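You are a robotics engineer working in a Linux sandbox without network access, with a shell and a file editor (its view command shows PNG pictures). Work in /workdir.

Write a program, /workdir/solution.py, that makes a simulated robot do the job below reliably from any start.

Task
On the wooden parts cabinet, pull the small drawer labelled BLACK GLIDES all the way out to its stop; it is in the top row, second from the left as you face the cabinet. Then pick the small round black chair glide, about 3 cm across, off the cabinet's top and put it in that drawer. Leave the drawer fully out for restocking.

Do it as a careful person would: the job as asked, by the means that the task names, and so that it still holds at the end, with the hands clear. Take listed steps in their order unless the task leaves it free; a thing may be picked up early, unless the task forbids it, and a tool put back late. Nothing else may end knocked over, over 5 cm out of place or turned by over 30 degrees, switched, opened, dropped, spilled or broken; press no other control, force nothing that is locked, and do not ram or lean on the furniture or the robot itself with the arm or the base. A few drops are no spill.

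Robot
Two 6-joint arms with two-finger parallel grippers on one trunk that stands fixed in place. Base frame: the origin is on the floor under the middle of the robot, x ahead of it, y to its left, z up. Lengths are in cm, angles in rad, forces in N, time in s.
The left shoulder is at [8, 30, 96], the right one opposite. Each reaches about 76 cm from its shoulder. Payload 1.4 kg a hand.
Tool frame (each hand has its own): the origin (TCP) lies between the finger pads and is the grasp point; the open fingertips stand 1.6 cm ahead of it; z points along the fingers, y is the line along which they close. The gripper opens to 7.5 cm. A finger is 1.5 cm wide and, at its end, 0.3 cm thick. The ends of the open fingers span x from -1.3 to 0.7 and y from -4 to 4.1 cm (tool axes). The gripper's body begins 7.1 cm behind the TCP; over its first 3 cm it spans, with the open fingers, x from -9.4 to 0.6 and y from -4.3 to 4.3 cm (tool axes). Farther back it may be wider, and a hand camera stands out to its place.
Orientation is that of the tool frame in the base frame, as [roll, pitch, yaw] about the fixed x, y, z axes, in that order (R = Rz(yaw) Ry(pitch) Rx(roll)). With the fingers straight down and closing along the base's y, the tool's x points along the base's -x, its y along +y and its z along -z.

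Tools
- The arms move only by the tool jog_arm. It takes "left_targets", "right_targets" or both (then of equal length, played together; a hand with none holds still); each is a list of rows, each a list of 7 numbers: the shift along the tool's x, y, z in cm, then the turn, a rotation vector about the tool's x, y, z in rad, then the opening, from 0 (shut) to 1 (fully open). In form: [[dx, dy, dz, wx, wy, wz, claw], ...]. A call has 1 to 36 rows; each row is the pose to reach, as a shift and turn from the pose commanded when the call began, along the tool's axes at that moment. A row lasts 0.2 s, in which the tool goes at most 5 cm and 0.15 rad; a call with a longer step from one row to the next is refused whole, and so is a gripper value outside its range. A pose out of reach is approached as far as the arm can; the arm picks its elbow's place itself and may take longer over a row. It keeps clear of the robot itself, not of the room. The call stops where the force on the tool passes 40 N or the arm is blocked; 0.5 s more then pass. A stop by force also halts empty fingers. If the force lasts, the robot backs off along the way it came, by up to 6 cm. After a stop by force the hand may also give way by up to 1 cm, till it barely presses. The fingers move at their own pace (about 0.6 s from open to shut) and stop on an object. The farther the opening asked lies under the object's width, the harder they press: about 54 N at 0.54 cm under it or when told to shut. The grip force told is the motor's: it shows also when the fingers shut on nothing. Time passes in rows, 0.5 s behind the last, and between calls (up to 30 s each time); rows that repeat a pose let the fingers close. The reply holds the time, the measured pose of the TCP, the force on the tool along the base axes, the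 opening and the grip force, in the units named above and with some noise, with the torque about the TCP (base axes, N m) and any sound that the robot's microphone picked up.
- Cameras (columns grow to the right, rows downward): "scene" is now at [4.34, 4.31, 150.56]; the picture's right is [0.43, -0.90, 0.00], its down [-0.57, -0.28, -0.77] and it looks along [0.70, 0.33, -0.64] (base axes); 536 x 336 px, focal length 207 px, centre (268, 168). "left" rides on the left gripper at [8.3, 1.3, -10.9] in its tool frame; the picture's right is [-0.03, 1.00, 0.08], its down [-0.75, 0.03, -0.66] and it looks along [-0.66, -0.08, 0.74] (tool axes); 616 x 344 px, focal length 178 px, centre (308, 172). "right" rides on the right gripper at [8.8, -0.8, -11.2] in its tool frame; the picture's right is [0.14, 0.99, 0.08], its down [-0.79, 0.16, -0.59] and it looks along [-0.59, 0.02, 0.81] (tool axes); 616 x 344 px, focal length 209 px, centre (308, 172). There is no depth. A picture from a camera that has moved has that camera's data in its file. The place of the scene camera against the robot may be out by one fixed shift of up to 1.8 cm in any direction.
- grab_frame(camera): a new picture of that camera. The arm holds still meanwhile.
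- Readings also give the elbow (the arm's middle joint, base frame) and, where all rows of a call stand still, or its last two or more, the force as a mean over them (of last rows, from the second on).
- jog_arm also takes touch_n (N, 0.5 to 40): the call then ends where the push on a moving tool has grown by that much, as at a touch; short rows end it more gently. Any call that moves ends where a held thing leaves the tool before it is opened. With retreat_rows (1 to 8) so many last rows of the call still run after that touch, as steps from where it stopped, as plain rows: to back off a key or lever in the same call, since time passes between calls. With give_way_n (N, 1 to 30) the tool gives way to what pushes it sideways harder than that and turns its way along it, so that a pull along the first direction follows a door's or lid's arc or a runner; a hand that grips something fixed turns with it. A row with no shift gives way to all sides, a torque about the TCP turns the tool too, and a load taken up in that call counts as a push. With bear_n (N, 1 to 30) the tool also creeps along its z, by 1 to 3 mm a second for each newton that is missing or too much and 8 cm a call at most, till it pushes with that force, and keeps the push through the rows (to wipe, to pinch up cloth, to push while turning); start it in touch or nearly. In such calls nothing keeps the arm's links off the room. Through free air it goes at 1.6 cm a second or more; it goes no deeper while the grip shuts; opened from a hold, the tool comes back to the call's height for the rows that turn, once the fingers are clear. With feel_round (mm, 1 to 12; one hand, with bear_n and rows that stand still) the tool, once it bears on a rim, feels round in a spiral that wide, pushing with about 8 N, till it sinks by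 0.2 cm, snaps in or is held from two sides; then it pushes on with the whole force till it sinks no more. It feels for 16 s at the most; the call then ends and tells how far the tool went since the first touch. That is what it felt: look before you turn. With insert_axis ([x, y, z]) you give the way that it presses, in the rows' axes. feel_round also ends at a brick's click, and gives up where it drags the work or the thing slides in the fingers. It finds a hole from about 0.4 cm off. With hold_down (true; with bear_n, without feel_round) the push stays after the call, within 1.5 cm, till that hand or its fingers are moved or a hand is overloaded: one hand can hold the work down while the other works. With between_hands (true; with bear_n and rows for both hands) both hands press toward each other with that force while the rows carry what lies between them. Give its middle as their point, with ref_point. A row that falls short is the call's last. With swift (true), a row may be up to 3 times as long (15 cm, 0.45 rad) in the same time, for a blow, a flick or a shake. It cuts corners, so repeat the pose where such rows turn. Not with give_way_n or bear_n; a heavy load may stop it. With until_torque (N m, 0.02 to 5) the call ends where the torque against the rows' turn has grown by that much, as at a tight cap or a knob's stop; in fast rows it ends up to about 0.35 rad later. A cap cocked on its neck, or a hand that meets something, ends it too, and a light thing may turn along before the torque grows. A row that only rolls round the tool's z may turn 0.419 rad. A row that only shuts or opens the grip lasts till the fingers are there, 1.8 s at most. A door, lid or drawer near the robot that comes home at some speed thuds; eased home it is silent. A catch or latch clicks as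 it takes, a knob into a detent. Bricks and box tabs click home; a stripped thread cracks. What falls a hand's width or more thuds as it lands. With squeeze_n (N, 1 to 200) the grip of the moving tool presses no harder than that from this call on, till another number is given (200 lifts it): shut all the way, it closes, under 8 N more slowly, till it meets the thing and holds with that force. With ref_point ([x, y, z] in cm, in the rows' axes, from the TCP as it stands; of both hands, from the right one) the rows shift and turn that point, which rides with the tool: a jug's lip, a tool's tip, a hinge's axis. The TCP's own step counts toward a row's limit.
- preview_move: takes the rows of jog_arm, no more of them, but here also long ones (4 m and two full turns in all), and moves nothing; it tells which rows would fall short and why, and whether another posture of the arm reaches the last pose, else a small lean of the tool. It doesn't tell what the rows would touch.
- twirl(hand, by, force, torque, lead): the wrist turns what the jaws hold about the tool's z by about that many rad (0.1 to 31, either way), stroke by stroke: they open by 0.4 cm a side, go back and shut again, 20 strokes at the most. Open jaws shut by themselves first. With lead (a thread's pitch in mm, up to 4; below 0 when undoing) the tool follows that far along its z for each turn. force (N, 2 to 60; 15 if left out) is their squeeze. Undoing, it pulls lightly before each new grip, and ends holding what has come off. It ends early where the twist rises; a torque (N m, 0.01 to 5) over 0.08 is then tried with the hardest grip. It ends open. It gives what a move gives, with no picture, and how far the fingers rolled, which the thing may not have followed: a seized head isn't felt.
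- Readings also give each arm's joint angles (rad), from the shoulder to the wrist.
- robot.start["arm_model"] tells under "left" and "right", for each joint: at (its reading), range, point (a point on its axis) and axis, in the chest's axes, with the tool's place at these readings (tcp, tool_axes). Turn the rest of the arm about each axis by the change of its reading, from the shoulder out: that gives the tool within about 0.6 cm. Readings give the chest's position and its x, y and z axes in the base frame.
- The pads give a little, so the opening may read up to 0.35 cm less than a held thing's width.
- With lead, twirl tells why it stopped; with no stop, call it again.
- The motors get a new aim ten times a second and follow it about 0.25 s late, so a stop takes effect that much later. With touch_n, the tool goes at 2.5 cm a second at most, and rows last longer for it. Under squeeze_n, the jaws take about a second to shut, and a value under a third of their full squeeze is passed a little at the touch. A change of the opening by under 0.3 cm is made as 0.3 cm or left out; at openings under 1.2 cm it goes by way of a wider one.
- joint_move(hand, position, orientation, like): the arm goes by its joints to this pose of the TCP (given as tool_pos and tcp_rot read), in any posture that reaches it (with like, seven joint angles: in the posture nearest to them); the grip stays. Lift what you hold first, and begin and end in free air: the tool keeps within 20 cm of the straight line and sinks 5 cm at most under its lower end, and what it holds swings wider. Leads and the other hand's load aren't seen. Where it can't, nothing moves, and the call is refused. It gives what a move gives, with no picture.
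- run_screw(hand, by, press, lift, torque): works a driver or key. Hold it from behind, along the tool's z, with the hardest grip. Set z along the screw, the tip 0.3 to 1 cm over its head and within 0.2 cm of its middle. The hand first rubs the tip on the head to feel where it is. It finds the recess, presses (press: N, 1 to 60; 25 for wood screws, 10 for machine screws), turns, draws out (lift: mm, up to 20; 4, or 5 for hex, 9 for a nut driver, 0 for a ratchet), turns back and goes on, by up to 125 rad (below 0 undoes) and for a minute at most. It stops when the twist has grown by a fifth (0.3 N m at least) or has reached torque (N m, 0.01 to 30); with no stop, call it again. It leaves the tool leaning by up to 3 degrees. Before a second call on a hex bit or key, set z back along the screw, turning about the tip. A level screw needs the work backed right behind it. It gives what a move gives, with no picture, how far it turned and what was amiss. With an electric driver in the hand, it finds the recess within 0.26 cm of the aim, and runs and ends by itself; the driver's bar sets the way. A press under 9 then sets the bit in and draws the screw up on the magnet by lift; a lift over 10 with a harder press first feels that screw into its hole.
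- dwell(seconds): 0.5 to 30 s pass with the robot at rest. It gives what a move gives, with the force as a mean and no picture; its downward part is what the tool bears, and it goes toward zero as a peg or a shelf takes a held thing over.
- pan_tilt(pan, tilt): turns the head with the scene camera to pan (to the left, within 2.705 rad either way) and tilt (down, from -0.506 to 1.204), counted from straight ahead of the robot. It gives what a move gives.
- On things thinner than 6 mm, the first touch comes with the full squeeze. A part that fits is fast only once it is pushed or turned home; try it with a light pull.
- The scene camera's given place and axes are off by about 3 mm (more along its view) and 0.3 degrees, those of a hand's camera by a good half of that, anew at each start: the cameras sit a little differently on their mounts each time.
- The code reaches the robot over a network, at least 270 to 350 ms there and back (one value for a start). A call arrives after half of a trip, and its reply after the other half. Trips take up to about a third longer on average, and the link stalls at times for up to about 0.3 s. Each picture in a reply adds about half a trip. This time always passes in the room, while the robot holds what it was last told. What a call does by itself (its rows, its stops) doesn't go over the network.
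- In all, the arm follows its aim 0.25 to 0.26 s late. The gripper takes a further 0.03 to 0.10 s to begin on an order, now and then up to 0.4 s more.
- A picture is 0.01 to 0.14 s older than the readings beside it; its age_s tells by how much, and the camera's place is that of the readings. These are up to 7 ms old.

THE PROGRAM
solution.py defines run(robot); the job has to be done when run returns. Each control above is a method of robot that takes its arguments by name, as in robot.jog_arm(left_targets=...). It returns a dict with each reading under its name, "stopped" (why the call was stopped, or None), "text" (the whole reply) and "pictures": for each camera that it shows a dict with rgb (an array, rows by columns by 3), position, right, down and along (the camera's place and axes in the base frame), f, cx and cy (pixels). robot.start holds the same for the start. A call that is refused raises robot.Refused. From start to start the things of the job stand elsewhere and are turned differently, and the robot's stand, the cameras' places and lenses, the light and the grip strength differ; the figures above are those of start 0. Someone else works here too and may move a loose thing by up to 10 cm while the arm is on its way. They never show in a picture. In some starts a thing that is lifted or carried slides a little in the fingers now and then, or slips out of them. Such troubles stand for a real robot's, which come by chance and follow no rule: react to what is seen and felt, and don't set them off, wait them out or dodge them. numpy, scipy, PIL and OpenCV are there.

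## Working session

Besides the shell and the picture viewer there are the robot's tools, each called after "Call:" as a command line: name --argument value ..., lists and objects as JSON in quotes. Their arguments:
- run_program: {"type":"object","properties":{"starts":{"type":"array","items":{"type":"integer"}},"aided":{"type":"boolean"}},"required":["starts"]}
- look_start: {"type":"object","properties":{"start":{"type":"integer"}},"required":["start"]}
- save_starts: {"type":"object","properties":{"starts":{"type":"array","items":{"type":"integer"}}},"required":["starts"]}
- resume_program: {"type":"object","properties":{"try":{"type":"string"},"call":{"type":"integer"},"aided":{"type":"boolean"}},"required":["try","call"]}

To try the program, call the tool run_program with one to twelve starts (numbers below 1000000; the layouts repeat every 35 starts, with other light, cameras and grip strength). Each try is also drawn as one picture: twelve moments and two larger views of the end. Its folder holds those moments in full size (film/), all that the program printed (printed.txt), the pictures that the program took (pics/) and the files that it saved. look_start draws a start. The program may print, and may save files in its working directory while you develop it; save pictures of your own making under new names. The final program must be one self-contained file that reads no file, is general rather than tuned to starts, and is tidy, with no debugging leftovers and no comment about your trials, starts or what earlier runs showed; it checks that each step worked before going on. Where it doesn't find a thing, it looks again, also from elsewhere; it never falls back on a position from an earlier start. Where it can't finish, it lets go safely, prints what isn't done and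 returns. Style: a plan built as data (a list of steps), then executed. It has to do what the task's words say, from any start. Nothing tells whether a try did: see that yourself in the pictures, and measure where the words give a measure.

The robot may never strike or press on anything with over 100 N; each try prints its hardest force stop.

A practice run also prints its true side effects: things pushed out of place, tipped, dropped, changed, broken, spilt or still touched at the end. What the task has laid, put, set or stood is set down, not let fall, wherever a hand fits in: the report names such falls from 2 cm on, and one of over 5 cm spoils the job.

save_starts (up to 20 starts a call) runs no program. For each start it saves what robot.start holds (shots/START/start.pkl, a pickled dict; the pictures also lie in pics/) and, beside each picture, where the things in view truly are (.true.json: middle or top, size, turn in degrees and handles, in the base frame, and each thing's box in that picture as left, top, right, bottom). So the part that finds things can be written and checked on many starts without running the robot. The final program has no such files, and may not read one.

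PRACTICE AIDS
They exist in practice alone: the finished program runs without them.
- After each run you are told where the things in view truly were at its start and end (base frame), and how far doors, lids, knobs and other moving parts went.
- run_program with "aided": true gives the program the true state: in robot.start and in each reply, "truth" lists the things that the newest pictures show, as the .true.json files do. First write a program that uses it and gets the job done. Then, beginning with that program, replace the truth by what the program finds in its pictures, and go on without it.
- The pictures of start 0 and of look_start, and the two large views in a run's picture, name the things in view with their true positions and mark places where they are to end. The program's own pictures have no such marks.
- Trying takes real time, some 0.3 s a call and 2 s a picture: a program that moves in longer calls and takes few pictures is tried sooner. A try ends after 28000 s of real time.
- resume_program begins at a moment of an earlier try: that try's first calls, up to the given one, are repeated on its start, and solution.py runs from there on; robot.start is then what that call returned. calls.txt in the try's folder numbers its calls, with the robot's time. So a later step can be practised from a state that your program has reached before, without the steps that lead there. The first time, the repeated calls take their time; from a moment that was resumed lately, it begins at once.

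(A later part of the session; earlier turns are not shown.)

View /workdir/pics/a.png

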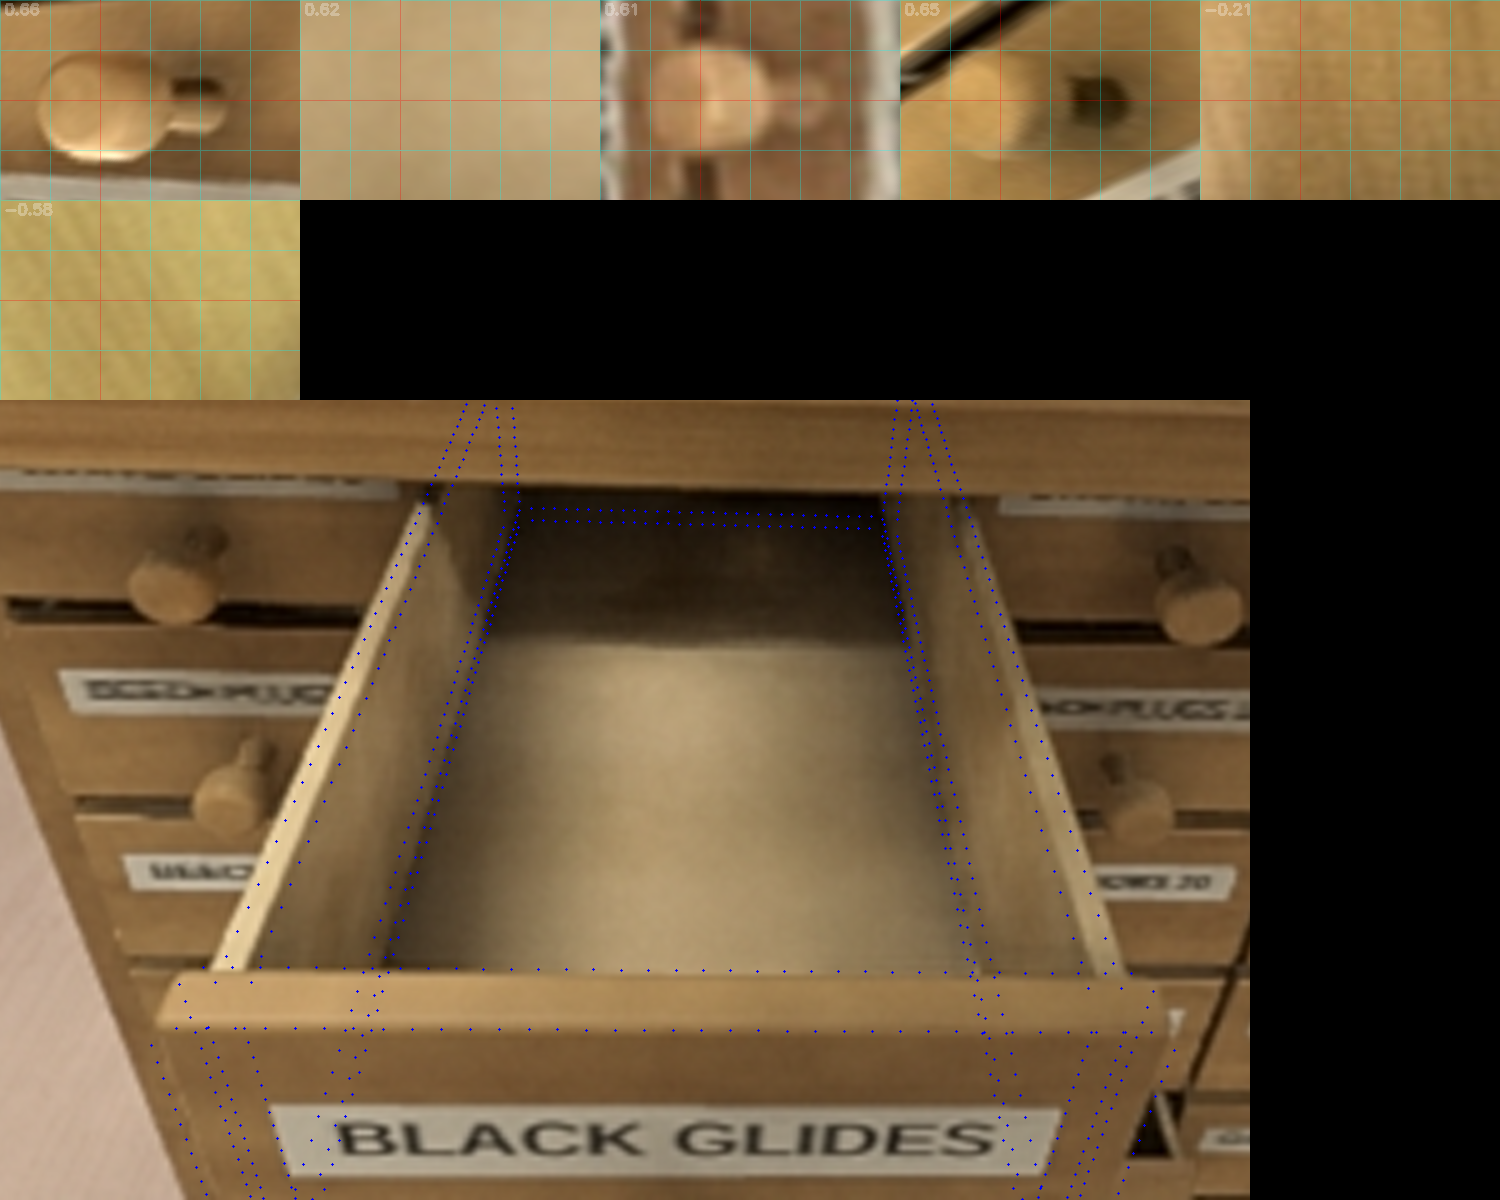

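```bash
cd /workdir/dev && ls -la && cat p1_geom.py p2_arm.py p3_room.py
```

```text
total 57760
drwxr-xr-x 2 agent agent     4096 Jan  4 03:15 .
drwxr-xr-x 7 agent agent     4096 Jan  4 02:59 ..
-rw-r--r-- 1 agent agent     2315 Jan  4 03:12 calib.py
-rw-r--r-- 1 agent agent     1543 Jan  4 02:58 common.py
-rw-r--r-- 1 agent agent    22697 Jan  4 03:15 fits.pkl
-rw-r--r-- 1 agent agent 58995287 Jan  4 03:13 hfits.pkl
-rw-r--r-- 1 agent agent     1860 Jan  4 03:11 lib.py
-rw-r--r-- 1 agent agent      612 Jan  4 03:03 mont.py
-rw-r--r-- 1 agent agent     2393 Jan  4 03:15 o5.txt
-rw-r--r-- 1 agent agent     1938 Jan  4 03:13 o6.txt
-rw-r--r-- 1 agent agent     1906 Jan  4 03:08 p1_geom.py
-rw-r--r-- 1 agent agent     4627 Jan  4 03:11 p2_arm.py
-rw-r--r-- 1 agent agent     5242 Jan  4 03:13 p3_room.py
-rw-r--r-- 1 agent agent    11986 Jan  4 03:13 p4_see.py
-rw-r--r-- 1 agent agent     2037 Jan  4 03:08 p5_path.py
-rw-r--r-- 1 agent agent      795 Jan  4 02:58 r1.py
-rw-r--r-- 1 agent agent     1614 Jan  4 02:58 t1.py
-rw-r--r-- 1 agent agent     3964 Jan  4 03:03 t2.py
-rw-r--r-- 1 agent agent      295 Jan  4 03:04 t3.py
-rw-r--r-- 1 agent agent      916 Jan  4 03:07 t4.py
-rw-r--r-- 1 agent agent      708 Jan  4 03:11 t5.py
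-rw-r--r-- 1 agent agent      997 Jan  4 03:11 t6.py
-rw-r--r-- 1 agent agent      633 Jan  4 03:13 t7.py
-rw-r--r-- 1 agent agent     1531 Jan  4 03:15 t8.py
-rw-r--r-- 1 agent agent     4275 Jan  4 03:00 x1.py
-rw-r--r-- 1 agent agent     1078 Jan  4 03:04 x2.py
-rw-r--r-- 1 agent agent     2637 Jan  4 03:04 xlib.py
import time

import cv2
import numpy as np
from scipy import ndimage, optimize
from scipy.spatial.transform import Rotation

X, Y, Z = np.eye(3)


class Failed(Exception):
    """A step could not be done."""


# ---------------------------------------------------------------- geometry

def unit(v):
    v = np.asarray(v, float)
    return v / np.maximum(np.linalg.norm(v, axis=-1, keepdims=True), 1e-12)


def pose(R=np.eye(3), p=(0, 0, 0)):
    R, p = np.asarray(R, float), np.asarray(p, float)
    T = np.zeros(np.broadcast_shapes(R.shape[:-2], p.shape[:-1]) + (4, 4))
    T[..., :3, :3], T[..., :3, 3], T[..., 3, 3] = R, p, 1
    return T


def shift(*p):
    return pose(p=p[0] if len(p) == 1 else p)


def inv(T):
    return np.linalg.inv(T)


def apply(T, points):
    """Points (n, 3) or one point through a pose or a stack of poses."""
    points = np.asarray(points, float)
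    if points.ndim == 1:
        return T[..., :3, :3] @ points + T[..., :3, 3]
    return points @ np.swapaxes(T[..., :3, :3], -1, -2) + T[..., None, :3, 3]


def turn(axis, angle):
    """Rotation matrices about one axis."""
    K = np.cross(np.eye(3), unit(axis))
    angle = np.asarray(angle, float)[..., None, None]
    return np.eye(3) + np.sin(angle) * K + (1 - np.cos(angle)) * (K @ K)


def rotvec(T):
    return Rotation.from_matrix(T[..., :3, :3]).as_rotvec()


def twist(v):
    """The pose of a shift and a rotation vector."""
    return pose(Rotation.from_rotvec(v[..., 3:]).as_matrix(), v[..., :3])


def angle_about(axis, a, b):
    """The turn about an axis that brings direction a to b."""
    along = (a @ axis) * (b @ axis)
    return np.arctan2(np.cross(a, b) @ axis, (a * b).sum(-1) - along)


def wrap(a):
    return (a + np.pi) % (2 * np.pi) - np.pi


def grid(*axes):
    """All combinations of the values, one array an axis."""
    return [m.ravel() for m in np.meshgrid(*axes, indexing="ij")]


# ---------------------------------------------------------------- the arm's model

JOINTS = [0, 1, 3, 4, 5, 6]
FULL_OPEN = 7.5
TIP = 1.6


def beads(a, b, n):
    """Spheres (x, y, z, radius) strung from a to b."""
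    return np.linspace(np.asarray(a, float), np.asarray(b, float), n)


def finger_spheres():
    """The rim of one finger, its pad at y = 0: a straight front and a back that widens like a ramp."""
    rim = np.array([[0.4, -6.4], [0.4, 1.35], [-0.8, 1.35], [-5.4, -2.8], [-7.4, -4.0], [-9.2, -4.6], [-9.2, -6.4]])
    run = np.r_[0, np.cumsum(np.linalg.norm(np.diff(rim, axis=0), axis=1))]
    at = np.r_[np.linspace(0, run[1], 8), np.linspace(run[2], run[5], 11), run[6]]
    x, z = np.interp(at, run, rim[:, 0]), np.interp(at, run, rim[:, 1])
    thick = np.interp(z, [-4.5, 1.35], [2.1, 0.2])
    return np.vstack([np.c_[x, y, z, np.full(len(x), 0.25)] for y in (np.full(len(x), 0.2), thick)])


FINGER = finger_spheres()


class ArmModel:
    """Kinematics of one arm, and its shape as spheres."""

    def __init__(self, data, chest, camera):
        self.at = np.array(data["at"])[JOINTS]
        self.low, self.high = np.array(data["range"])[JOINTS].T
        self.point = apply(chest, np.array(data["point"])[JOINTS])
        self.axis = unit(np.array(data["axis"])[JOINTS] @ chest[:3, :3].T)
        axes = Rotation.from_matrix(np.array(data["tool_axes"]).T).as_matrix()
        self.tool = chest @ pose(axes, data["tcp"])
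        p, a = self.point, self.axis
        self.wrist = p[4] + a[4] * ((p[5] - p[4]) @ a[4])
        self.camera = camera

    def links(self, q):
        T, out = np.eye(4), []
        for k in range(6):
            R = turn(self.axis[k], np.asarray(q)[..., k] - self.at[k])
            T = T @ pose(R, self.point[k] - R @ self.point[k])
            out.append(T)
        return out

    def forward(self, q):
        return self.links(q)[5] @ self.tool

    def inverse(self, T):
        """Joint angles for tool poses, and how far (rad) they stay inside their ranges."""
        p, a = self.point, self.axis
        D = T @ inv(self.tool)
        wrist = apply(D, self.wrist)
        d0 = angle_about(a[0], np.cross(a[1], Z), wrist - p[0])
        back = turn(a[0], -d0)
        R = back @ D[..., :3, :3]
        wrist = (back @ (wrist - p[0])[..., None])[..., 0] + p[0]
        roll_axis = R @ a[5]
        sense = np.sign(np.cross(a[4], a[5]) @ a[1])
        d4 = sense * (np.arcsin(np.clip(roll_axis @ a[1], -1, 1)) - np.arcsin(a[5] @ a[1]))
        pitch = angle_about(a[1], turn(a[4], d4) @ a[5], roll_axis)
        flange = turn(a[1], pitch) @ turn(a[4], d4)
        d5 = angle_about(a[5], a[4], np.swapaxes(flange, -1, -2) @ R @ a[4])
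        reach = wrist - turn(a[1], pitch) @ (self.wrist - p[3]) - p[1]
        upper, fore = p[2] - p[1], p[3] - p[2]
        lu, lf = np.linalg.norm(upper), np.linalg.norm(fore)
        bend = ((reach ** 2).sum(-1) - lu ** 2 - lf ** 2) / (2 * lu * lf)
        d2 = np.arccos(np.clip(bend, -1, 1)) - angle_about(a[1], upper, fore)
        d1 = angle_about(a[1], upper + turn(a[1], d2) @ fore, reach)
        middle = (self.low + self.high) / 2
        q = middle + wrap(self.at + np.stack([d0, d1, d2, pitch - d1 - d2, d4, d5], -1) - middle)
        return q, np.minimum(q - self.low, self.high - q).min(-1)

    def hand_parts(self, opening):
        """The hand in the tool frame: two fingers, their rails, the motor and the camera."""
        eye = apply(self.camera, -1.1 * Z) * [1, 0, 1]
        finger = FINGER + [0, opening / 2, 0, 0]
        rails = [beads([x, -3.3, -7.6, 1.2], [x, 3.3, -7.6, 1.2], 5) for x in (-0.4, -3.0, -5.8, -8.4)]
        return [finger, finger * [1, -1, 1, 1], np.vstack(rails),
                beads([-4.9, 0, -10.5, 3.4], [-4.4, 0, -17, 3.4], 4),
                np.vstack([beads([-0.5, 0, -11.8, 0.9], np.r_[eye, 0.9], 7), np.r_[eye, 2.0]])]

    def spheres(self, q, opening):
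        """Middles and radii of the spheres of hand and arm at these joint angles."""
        p, links = self.point, self.links(q)
        crook = p[2] + 6.0 * turn(self.axis[1], -1.33) @ unit(p[3] - p[2])
        motor = p[4] + 0.25 * (p[4] - self.wrist)
        parts = [(links[5] @ self.tool, np.vstack(self.hand_parts(opening))),
                 (links[3], beads(np.r_[p[3], 4.4], np.r_[motor, 4.0], 3)),
                 (links[2], beads(np.r_[crook, 4.4], np.r_[p[3], 3.6], 7)),
                 (links[1], beads(np.r_[p[2], 5.6], np.r_[(p[2] + 2 * p[1]) / 3, 4.2], 5))]
        return (np.concatenate([apply(T, s[:, :3]) for T, s in parts], -2),
                np.concatenate([s[:, 3] for _, s in parts]))


# ---------------------------------------------------------------- the cabinet's model
# Cabinet frame: x to the right as one faces it, y into it, z up. The origin lies on
# the top, over the knob of the wanted drawer when that is shut.

TOP_X, TOP_Y, TOP_Z = (-24.0, 66.0), (-3.15, 26.85), (-2.35, 0.0)
BODY_X, BODY_Y, HEIGHT = (-22.55, 64.55), (2.8, 26.85), 95.3
PITCH = np.array([14.0, 0.0, -8.5])
DRAWERS = [(column, row) for row in range(6) for column in range(-1, 5)]
WANTED = DRAWERS.index((0, 0))
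FRONT_X, FRONT_Y, FRONT_Z = (-6.8, 6.8), (2.0, 2.8), (-10.55, -3.0)
LABEL_X, LABEL_Z = (-5.55, 5.55), (-6.65, -4.8)
INNER_X, FLOOR_Z, RIM_Z = (-6.1, 6.1), -10.07, -4.0
KNOB, KNOB_RADIUS = np.array([0.0, 0.0, -8.27]), 1.1
TRAVEL = 16.4
BATTERY = ((-3.5, 3.5), (-5.0, 5.0), (0.0, 8.8))
BATTERY_GRIP = ((-0.9, 0.9), (-3.5, 3.5), (8.8, 10.1))
WOOD, PAPER, DARK, OTHER = range(4)


class Boxes:
    """A set of boxes, to cast rays at and to keep clear of."""

    def __init__(self):
        self.poses, self.halves, self.stuff, self.drawer, self.outlined = [], [], [], [], []

    def add(self, xs, ys, zs, frame=np.eye(4), stuff=WOOD, drawer=-1, outlined=False):
        span = np.array([xs, ys, zs], float)
        self.poses.append(frame @ shift(span.mean(1)))
        self.halves.append(np.abs(span[:, 1] - span[:, 0]) / 2)
        self.stuff.append(stuff)
        self.drawer.append(drawer)
        self.outlined.append(outlined)
        return self

    def distance(self, points):
        """Signed distance of points from the nearest box."""
        flat = points.reshape(-1, 3).T.astype(np.float32)
        nearest = np.full(flat.shape[1], np.inf, np.float32)
        for T, half in zip(np.float32(self.poses), np.float32(self.halves)):
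            d = np.abs(T[:3, :3].T @ (flat - T[:3, 3:])) - half[:, None]
            nearest = np.minimum(nearest, np.sqrt((np.maximum(d, 0) ** 2).sum(0)) + np.minimum(d.max(0), 0))
        return nearest.reshape(points.shape[:-1])

    def cast(self, origin, rays):
        """For each ray: how far it goes, what it meets, and a number for the face that it meets."""
        depth, stuff, face = np.full(len(rays), np.inf), np.full(len(rays), OTHER), np.full(len(rays), -1)
        for k, (T, half) in enumerate(zip(self.poses, self.halves)):
            start, d = (origin - T[:3, 3]) @ T[:3, :3], T[:3, :3].T @ rays.T + 1e-12
            a, b = (-half - start)[:, None] / d, (half - start)[:, None] / d
            entries = np.minimum(a, b)
            enter = entries.max(0)
            hit = (enter <= np.maximum(a, b).min(0)) & (enter > 0) & (enter < depth)
            depth[hit], stuff[hit], face[hit] = enter[hit], self.stuff[k], 3 * k + entries[:, hit].argmax(0)
        return depth, stuff, face

    def edges(self, spacing=0.4):
        """Points on the edges of the outlined boxes, their directions, edge numbers and drawers."""
        parts = []
        for k in np.flatnonzero(self.outlined):
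            T, half = self.poses[k], self.halves[k]
            for axis in np.flatnonzero(half > 0.5):
                along = np.eye(3)[axis]
                n = int(2 * half[axis] / spacing) + 1
                steps = np.outer(np.linspace(0.4 - half[axis], half[axis] - 0.4, n), along)
                for corner in np.unique(CORNERS * half * (1 - along), axis=0):
                    parts.append((apply(T, corner + steps), np.tile(T[:3, axis], (n, 1)),
                                  np.full(n, len(parts)), np.full(n, self.drawer[k])))
        return [np.concatenate(column) for column in zip(*parts)]


CORNERS = np.array(grid([-1, 1], [-1, 1], [-1, 1])).T


class Cabinet:
    """What is known of the cabinet and the things on it."""

    def __init__(self, frame):
        self.frame = frame
        self.out = np.zeros(len(DRAWERS))
        self.batteries = []

    def drawer_frame(self, k):
        column, row = DRAWERS[k]
        return shift(PITCH * [column, 0, row] - self.out[k] * Y)

    def add_tray(self, boxes, k):
        """A drawer as a front, a floor and two sides."""
        frame, length = self.drawer_frame(k), (FRONT_Y[1], FRONT_Y[1] + 20)
        boxes.add(FRONT_X, FRONT_Y, FRONT_Z, frame, drawer=k, outlined=self.out[k] > 8)
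        boxes.add(INNER_X, length, (FLOOR_Z - 0.5, FLOOR_Z), frame)
        for side in (-1, 1):
            boxes.add(side * (INNER_X[1] + np.array([0, 0.5])), length, (FLOOR_Z - 0.5, RIM_Z), frame)

    def add_batteries(self, boxes):
        for frame in self.batteries:
            boxes.add(*BATTERY, frame, DARK, outlined=True).add(*BATTERY_GRIP, frame)

    def looks(self):
        """The boxes that a camera sees."""
        boxes = Boxes().add(TOP_X, TOP_Y, TOP_Z, outlined=True)
        boxes.add(BODY_X, BODY_Y, (-HEIGHT, TOP_Z[0]), outlined=True)
        for k in range(len(DRAWERS)):
            frame = self.drawer_frame(k)
            boxes.add(LABEL_X, (FRONT_Y[0] - 0.01,) * 2, LABEL_Z, frame, PAPER, k, True)
            boxes.add((-1.1, 1.1), (-0.8, 0.8), (-1.1, 1.1), frame @ shift(KNOB))
            if k == WANTED:
                self.add_tray(boxes, k)
            else:
                boxes.add(FRONT_X, (FRONT_Y[0], 20), FRONT_Z, frame)
        self.add_batteries(boxes)
        return boxes
```

```bash
cd /workdir/dev && cat p4_see.py p5_path.py common.py lib.py
```

```text
# ---------------------------------------------------------------- seeing

BINS = 16
BALL = unit(np.array(grid([-1, 0, 1], [-1, 0, 1], [-1, 0, 1])).T)


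def camera_pose(picture):
    axes = Rotation.from_matrix(np.array([picture[k] for k in ("right", "down", "along")]).T)
    return pose(axes.as_matrix(), picture["position"])


def sample(image, pixels):
    """Values of an image between its pixels."""
    return ndimage.map_coordinates(image, [pixels[..., 1], pixels[..., 0]], order=1, mode="nearest")


class View:
    """One picture. Its tint (red over blue) tells wood from labels, wall, floor and dark things."""

    def __init__(self, picture, parts):
        self.rgb = np.asarray(picture["rgb"], np.float32)
        self.pose = camera_pose(picture)
        self.f, self.centre = picture["f"], np.array([picture["cx"], picture["cy"]]) - 0.5
        self.size = np.array(self.rgb.shape[1::-1])
        self.tint = cv2.GaussianBlur(np.log((self.rgb[..., 0] + 12) / (self.rgb[..., 2] + 12)), (0, 0), 0.9)
        self.light = cv2.GaussianBlur(np.log(self.rgb.mean(2) + 25), (0, 0), 0.9)
        self.hidden = self.cover(parts)
        self.edge_distance = np.array([self.distances(self.tint, True), self.distances(self.light, False)])

    def cover(self, parts):
        """The pixels behind the robot's parts, each given as spheres in the base frame."""
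        mask = np.zeros(self.rgb.shape[:2], np.uint8)
        for part in parts:
            skin = apply(inv(self.pose), (part[:, None, :3] + part[:, None, 3:] * BALL).reshape(-1, 3))
            skin = skin[skin[:, 2] > 0.5]
            if len(skin) > 2:
                cv2.fillConvexPoly(mask, cv2.convexHull(np.int32(self.project(np.eye(4), skin).round())), 1)
        return mask > 0

    def distances(self, image, signed):
        """For each direction, every pixel's distance from the nearest edge that rises that way."""
        gx, gy = (cv2.Sobel(image, cv2.CV_32F, 1 - k, k) / 8 for k in (0, 1))
        least = 1000 * max(0.012, 3 * np.median(np.hypot(gx, gy)))
        edge = (cv2.Canny(np.int16(1000 * gx), np.int16(1000 * gy), least, 1.6 * least, L2gradient=True) > 0)
        edge &= ~self.hidden
        heading, maps = np.arctan2(gy, gx), []
        for k in range(BINS):
            agree = np.cos(heading - 2 * np.pi * k / BINS)
            chosen = edge & ((agree if signed else np.abs(agree)) > 0.91)
            maps.append(np.minimum(cv2.distanceTransform(np.uint8(~chosen), cv2.DIST_L2, 3), 99))
        return maps

    def project(self, eye, points):
        """Pixels of points, for a camera at the pose (or poses) eye in the points' frame."""
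        local = apply(inv(eye), points)
        return self.f * local[..., :2] / np.maximum(local[..., 2:], 1e-3) + self.centre

    def edge_normals(self, eye, points, along, toward):
        """Pixels of points on edges, and the edges' normals in the picture on the side of toward."""
        pixels = self.project(eye, points)
        normals = (self.project(eye, points + 0.1 * along) - pixels)[..., ::-1] * [10, -10]
        side = ((self.project(eye, points + 0.1 * toward) - pixels) * normals).sum(-1, keepdims=True)
        return pixels, normals * np.sign(side)

    def rays(self, eye, pixels):
        flat = (np.asarray(pixels, float) - self.centre) / self.f
        return unit(np.concatenate([flat, np.ones_like(flat[..., :1])], -1)) @ eye[:3, :3].T

    def on_level(self, eye, pixels, z):
        """Where the rays of pixels meet a level plane."""
        rays = self.rays(eye, pixels)
        return eye[:3, 3] + rays * (z - eye[2, 3]) / np.minimum(rays[..., 2:], -1e-3)

    def index(self, pixels):
        """Row and column of pixels, and whether the picture shows the room there."""
        clipped = np.clip(pixels, 2, self.size - 3)
        column, row = np.moveaxis(np.int32(clipped + 0.5), -1, 0)
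        return row, column, (clipped == pixels).all(-1) & ~self.hidden[row, column]

    def nearness(self, pixels, normals, crease, width, unseen=0.0):
        """1 on an edge with that normal, falling off over the given width."""
        row, column, shown = self.index(pixels)
        bins = np.int32(np.rint(np.arctan2(normals[..., 1], normals[..., 0]) * BINS / (2 * np.pi))) % BINS
        away = self.edge_distance[np.int32(crease), bins, row, column]
        return np.where(shown, 1 / (1 + (away / width) ** 2), unseen)


class Outline:
    """The model's edges that a camera should see, with normals that point to the wooden side."""

    def __init__(self, view, eye, boxes, border=0):
        points, along, edge, drawer = boxes.edges()
        pixels = view.project(eye, points)
        keep = np.flatnonzero(((pixels > -border) & (pixels < view.size + border)).all(1))
        keep = keep[np.unique(np.c_[edge[keep], pixels[keep] // 5], axis=0, return_index=True)[1]]
        points, along, drawer, pixels = points[keep], along[keep], drawer[keep], pixels[keep]
        normals = unit(view.project(eye, points + 0.01 * along) - pixels)[:, ::-1] * [1, -1]
        depth, stuff, face = map(np.array, zip(*[
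            boxes.cast(eye[:3, 3], view.rays(eye, pixels + side * normals)) for side in (1.2, -1.2, 0)]))
        wooden = stuff[:2] == WOOD
        keep = (depth[2] > np.linalg.norm(points - eye[:3, 3], axis=1) - 0.15) & (face[0] != face[1])
        keep &= (stuff[:2] != DARK).any(0)
        normals[wooden[1]] *= -1
        self.points, self.normals, self.drawer = points[keep], normals[keep], drawer[keep]
        self.crease = (wooden[0] == wooden[1])[keep]

    def match(self, view, pixels, reach):
        """The picture's edges next to these pixels, and a weight for each."""
        steps = np.arange(-reach - 1, reach + 1.1, 0.5)
        across = pixels[:, None] + steps[:, None] * self.normals[:, None]
        sideways = self.normals[:, None, ::-1] * [1, -1]
        tint, light = (np.gradient(np.mean([sample(image, across + k * sideways) for k in (-1.5, 0, 1.5)], 0),
                                   0.5, axis=1) for image in (view.tint, view.light))
        rise = ndimage.gaussian_filter1d(np.where(self.crease[:, None], np.abs(light), tint), 1.0, axis=1)
        best = np.clip((rise * (1 - 0.3 * (steps / reach) ** 2)).argmax(1), 1, len(steps) - 2)
        before, peak, after = (rise[np.arange(len(rise)), best + k] for k in (-1, 0, 1))
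        nudge = 0.25 * (after - before) / np.maximum(2 * peak - before - after, 1e-6)
        found = pixels + (steps[best] + np.clip(nudge, -1, 1))[:, None] * self.normals
        weight = np.clip(peak / 0.015 - 0.7, 0, 1) * (np.abs(nudge) < 1) * view.index(found)[2]
        return found, weight * np.where(self.crease, 0.5, 1)


def anneal(score, spread, widths, count=1200):
    """The offsets, about as wide as spread, that make score(offsets, width) greatest."""
    rng = np.random.default_rng(0)
    kept = np.zeros((1, len(spread)))
    for k, width in enumerate(widths):
        tries = kept[rng.integers(len(kept), size=count)]
        tries = np.vstack([kept, tries + rng.normal(size=tries.shape) * spread * 0.55 ** k])
        merit = score(tries, width) - 0.002 * ((tries / spread) ** 2).sum(1)
        kept = tries[np.argsort(-merit)[:25]]
    return kept[0]


def label_merit(view, eye, k, outs):
    """How well the picture shows a drawer's label at each of these openings."""
    across, up = np.linspace(*LABEL_X, 12)[1:-1], np.linspace(*LABEL_Z, 5)[1:-1]
    rim = np.array([(x, FRONT_Y[0], z, 0, 0, s) for z, s in zip(LABEL_Z, (-1, 1)) for x in across]
                   + [(x, FRONT_Y[0], z, s, 0, 0) for x, s in zip(LABEL_X, (-1, 1)) for z in up])
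    column, row = DRAWERS[k]
    points, outward = rim[:, :3] + PITCH * [column, 0, row] - outs[:, None, None] * Y, rim[:, 3:]
    pixels, normals = view.edge_normals(eye, points, np.cross(outward, Y), outward)
    return view.nearness(pixels, normals, 0, 1.5, 0.3).mean(1)


def measure_drawers(view, eye, cabinet):
    """Slides each drawer along its runners to where the picture shows its label."""
    for k, out in enumerate(cabinet.out):
        outs = np.arange(max(0, out - 4), max(4, out + 1.5), 0.05)
        merit = label_merit(view, eye, k, outs) + 0.06 * (outs == 0)
        if merit.max() > 0.5:
            cabinet.out[k] = outs[merit > merit.max() - 0.01].mean()


def fit_eye(view, eye, cabinet, pivot, spread, widths=(10, 7, 5, 3, 2, 2)):
    """Fits the camera's pose in the cabinet frame, from a guess that may be out by spread about pivot.

    Gives the pose and the share of the model's edges that lie on edges of the picture.
    """
    def moved(offsets):
        return shift(pivot) @ twist(offsets) @ shift(-pivot) @ eye

    offsets, spread = np.zeros(6), np.asarray(spread, float)
    outline = Outline(view, eye, cabinet.looks(), 20)
    if len(outline.points) < 40:
        return eye, 0.0
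    few = slice(None, None, len(outline.points) // 350 + 1)
    if widths:
        offsets = anneal(lambda tries, width: view.nearness(
            view.project(moved(tries), outline.points[few]), outline.normals[few], outline.crease[few],
            width, 0.4).mean(1), spread, widths)
    for reach in (4, 2):
        measure_drawers(view, moved(offsets), cabinet)
        outline = Outline(view, moved(offsets), cabinet.looks())
        found, weight = outline.match(view, view.project(moved(offsets), outline.points), reach)

        def misses(v):
            return ((view.project(moved(v), outline.points) - found) * outline.normals).sum(1)

        for _ in range(4):
            trust = 0.7 * np.sqrt(weight / (1 + (misses(offsets) * 3 / reach) ** 2) ** 2)
            offsets = optimize.least_squares(lambda v: np.r_[trust * misses(v), v / spread], offsets,
                                             x_scale=spread, max_nfev=3).x
    shown = view.index(found)[2] & ~outline.crease
    agree = (weight > 0.2) & (np.abs(misses(offsets)) < 1.2) & shown
    return moved(offsets), agree.sum() / max(shown.sum(), 60)


def cabinet_guesses(view, count=6):
    """Cabinet frames, within the arms' reach, whose silhouette fits the picture best."""
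    hull = Boxes().add(TOP_X, TOP_Y, TOP_Z, outlined=True).add(BODY_X, BODY_Y, (-HEIGHT, 0), outlined=True)
    points, along, edge, _ = hull.edges(6.0)
    keep = np.where(edge < 12, points[:, 2] > -0.1, points[:, 2] < -12)
    keep &= (edge < 12) | (np.arange(len(edge)) % 2 == 0)
    points, along, box = points[keep], along[keep], edge[keep] // 12
    faces = np.sign(points - np.array(hull.poses)[box, :3, 3]) * (1 - along)
    x, y = grid(np.arange(25, 100, 2.5), np.arange(-60, 80, 2.5))
    guesses = []
    for yaw in np.radians(np.arange(-180, 180, 3)):
        frames = pose(turn(Z, yaw), np.c_[x, y, np.full(len(x), HEIGHT)])
        eyes = inv(frames) @ view.pose
        in_room = eyes[:, 1, 3] < TOP_Y[1] - 10
        frames, eyes = frames[in_room], eyes[in_room]
        rim = (((eyes[:, None, :3, 3] - points) * faces > 0).sum(-1) == 1)
        pixels, normals = view.edge_normals(eyes, points, along, -faces)
        length = np.minimum(np.linalg.norm(normals, axis=-1) * (1 + box), 2.5)
        merit = ((view.nearness(pixels, normals, 0, 4.0, 0.3) - 0.35) * rim * length).sum(1)
        guesses += [(merit[k], frames[k]) for k in np.argsort(-merit)[:6]]
    chosen = []
    for _, frame in sorted(guesses, key=lambda guess: -guess[0]):
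        if all(np.abs(apply(frame, points) - apply(other, points)).max() > 7 for other in chosen):
            chosen.append(frame)
            if len(chosen) == count:
                break
    return chosen


def fit_cabinet(view, cabinet, slack):
    """Brings the cabinet's frame in line with a picture of the head camera."""
    spread = [slack, slack, 0.8, 0.004, 0.004, 0.02 * slack]
    eye, quality = fit_eye(view, inv(cabinet.frame) @ view.pose, cabinet, 10 * X, spread, (4, 3, 2, 1.5))
    frame = view.pose @ inv(eye)
    cabinet.frame = pose(turn(Z, np.arctan2(frame[1, 0], frame[0, 0])), frame[:3, 3])
    return eye, quality


# ---------------------------------------------------------------- paths

def joint_line(a, b, step=0.04):
    return np.linspace(a, b, int(np.abs(b - a).max() / step) + 2)


def find_path(model, room, start, goal, opening, margin=4.0):
    """Joint angles that lead from start to goal in free air, or None."""
    ends = np.array([start, goal])
    end_places, radii = model.spheres(ends, opening)
    end_gaps = room.distance(end_places) - radii

    def free(a, b):
        places, _ = model.spheres(joint_line(a, b), opening)
        away = np.linalg.norm(places[:, None] - end_places, axis=-1)
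        needed = np.minimum(margin, (end_gaps - 0.15 + 0.15 * away).min(1))
        return bool((room.distance(places) - radii >= needed).all())

    def shorten(path):
        for _ in range(2):
            points = np.vstack([np.linspace(a, b, 5)[:-1] for a, b in zip(path, path[1:])] + [path[-1]])
            path, i = [points[0]], 0
            while i < len(points) - 1:
                i = next((j for j in range(len(points) - 1, i + 1, -1) if free(points[i], points[j])), i + 1)
                path.append(points[i])
            path.reverse()
        return path

    if free(start, goal):
        return [start, goal]
    rng = np.random.default_rng(0)
    low = np.maximum(model.low + 0.12, ends.min(0) - 0.8)
    high = np.minimum(model.high - 0.12, ends.max(0) + 0.8)
    trees = [[[start]], [[goal]]]

    def nearest(tree, q):
        return min(tree, key=lambda branch: np.abs(branch[-1] - q).sum())

    for k in range(2500):
        mine, other = trees[k % 2], trees[1 - k % 2]
        q = rng.uniform(low, high)
        branch = nearest(mine, q)
        q = branch[-1] + (q - branch[-1]) * min(1, rng.uniform(0.15, 0.7) / np.abs(q - branch[-1]).max())
        if free(branch[-1], q):
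            mine.append(branch + [q])
            meet = nearest(other, q)
            if free(q, meet[-1]):
                path = mine[-1] + meet[::-1]
                return shorten(path[::-1] if k % 2 else path)
    return None


import pickle, json, os, numpy as np, cv2
from PIL import Image
def load(s):
    d=pickle.load(open(f'/workdir/shots/{s}/start.pkl','rb'))
    th={}
    for c in ['scene','left','right']:
        p=f'/workdir/shots/{s}/pics/000_{c}.true.json'
        if os.path.exists(p):
            for t in json.load(open(p))['things']: th[t['name']]=t
    return d,th
def true_frame(th):
    """4x4: cabinet -> base. origin: over the shut target knob at the height of the top; x right, y into, z up"""
    dr=th['black glides drawer']
    ax=np.array(dr['axis'],float); ax/=np.linalg.norm(ax)
    # better yaw from all drawers
    H=[];
    for t in th.values():
        if t.get('moves')=='slides' and abs(t['shut_open'][1]-16.4)<.1:
            H.append(np.array(t['handles'][0])-ax*t['now'])
    H=np.array(H); 
    if np.ptp(H[:,:2],axis=0).max()>20:
        c=H[:,:2]-H[:,:2].mean(0); n=np.linalg.svd(c)[2][1]; n*=np.sign(n@ax[:2]); ax=np.array([n[0],n[1],0])
    v=-ax; u=np.array([v[1],-v[0],0])
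    o=np.array(dr['handles'][0])-ax*dr['now']+[0,0,8.27]
    T=np.eye(4); T[:3,0]=u; T[:3,1]=v; T[:3,3]=o
    return T
def proj(p,P):
    d=np.asarray(P)-p['position']
    z=d@p['along']
    return np.stack([p['cx']+p['f']*(d@p['right'])/z,p['cy']+p['f']*(d@p['down'])/z],-1)
def rect(p,T,o,a,b,na,nb):
    i,j=np.meshgrid(np.arange(na),np.arange(nb))
    P=np.array(o)+i[...,None]*np.array(a)+j[...,None]*np.array(b)
    P=P@T[:3,:3].T+T[:3,3]
    uv=proj(p,P).astype(np.float32)-0.5
    return cv2.remap(p['rgb'],uv[...,0],uv[...,1],cv2.INTER_CUBIC)
from common import *
import glob,sys,time
for f in sorted(glob.glob('/workdir/dev/p[0-9]*_*.py')): exec(compile(open(f).read(),f,'exec'))
def tool(d,h): return pose(Rotation.from_euler('xyz',d[h+'_tcp_rot']).as_matrix(),d[h+'_tool_pos'])
def cam(p): return pose(np.array([p['right'],p['down'],p['along']]).T,p['position'])
def model(d,h): return ArmModel(d['arm_model'][h],pose(np.array(d['chest axes']).T,d['chest position']),inv(tool(d,h))@cam(d['pictures'][h]))
def mkview(st,r,c):
    parts=[]; p=r['pictures'][c]
    for h in ('left','right'):
        m=model(st,h)
        if h==c:
            T=cam(p)@inv(m.camera); parts+=[np.c_[apply(T,x[:,:3]),x[:,3]+.25] for x in m.hand_parts(r[h+'_width'])[:4]]
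        else:
            a,b=m.spheres(np.array(r[h+'_joint angles'])[JOINTS],7.5); parts+=list(np.c_[a,b+1.5][:,None])
    return View(p,parts)
def draw(view,eye,cab,S=2,text=''):
    im=cv2.resize(view.rgb,None,fx=S,fy=S,interpolation=cv2.INTER_CUBIC).clip(0,255).astype(np.uint8)
    cs,_=cv2.findContours(cv2.resize(np.uint8(view.hidden),None,fx=S,fy=S),cv2.RETR_LIST,cv2.CHAIN_APPROX_SIMPLE); cv2.drawContours(im,cs,-1,(0,100,255),1)
    o=Outline(view,eye,cab.looks()); px=view.project(eye,o.points); f,w=o.match(view,px,2)
    good=(w>.2)&(np.abs(((f-px)*o.normals).sum(1))<1.2)
    for p,g,c,sh in zip((px+.5)*S,good,o.crease,view.index(px)[2]):
        if sh: cv2.circle(im,(int(p[0]),int(p[1])),1 if S>1 else 0,((0,255,255) if c else (0,255,0)) if g else ((255,0,255) if c else (255,0,0)),-1)
    cv2.putText(im,text,(4,14),0,.45,(255,255,0),1)
    return im
def sheet(ims,name,cols=3):
    h=max(i.shape[0] for i in ims); w=max(i.shape[1] for i in ims)
    W=Image.new('RGB',(w*cols,h*((len(ims)+cols-1)//cols)))
    for i,im in enumerate(ims): W.paste(Image.fromarray(im),((i%cols)*w,(i//cols)*h))
    W.save(f'/workdir/pics/{name}.png')
```

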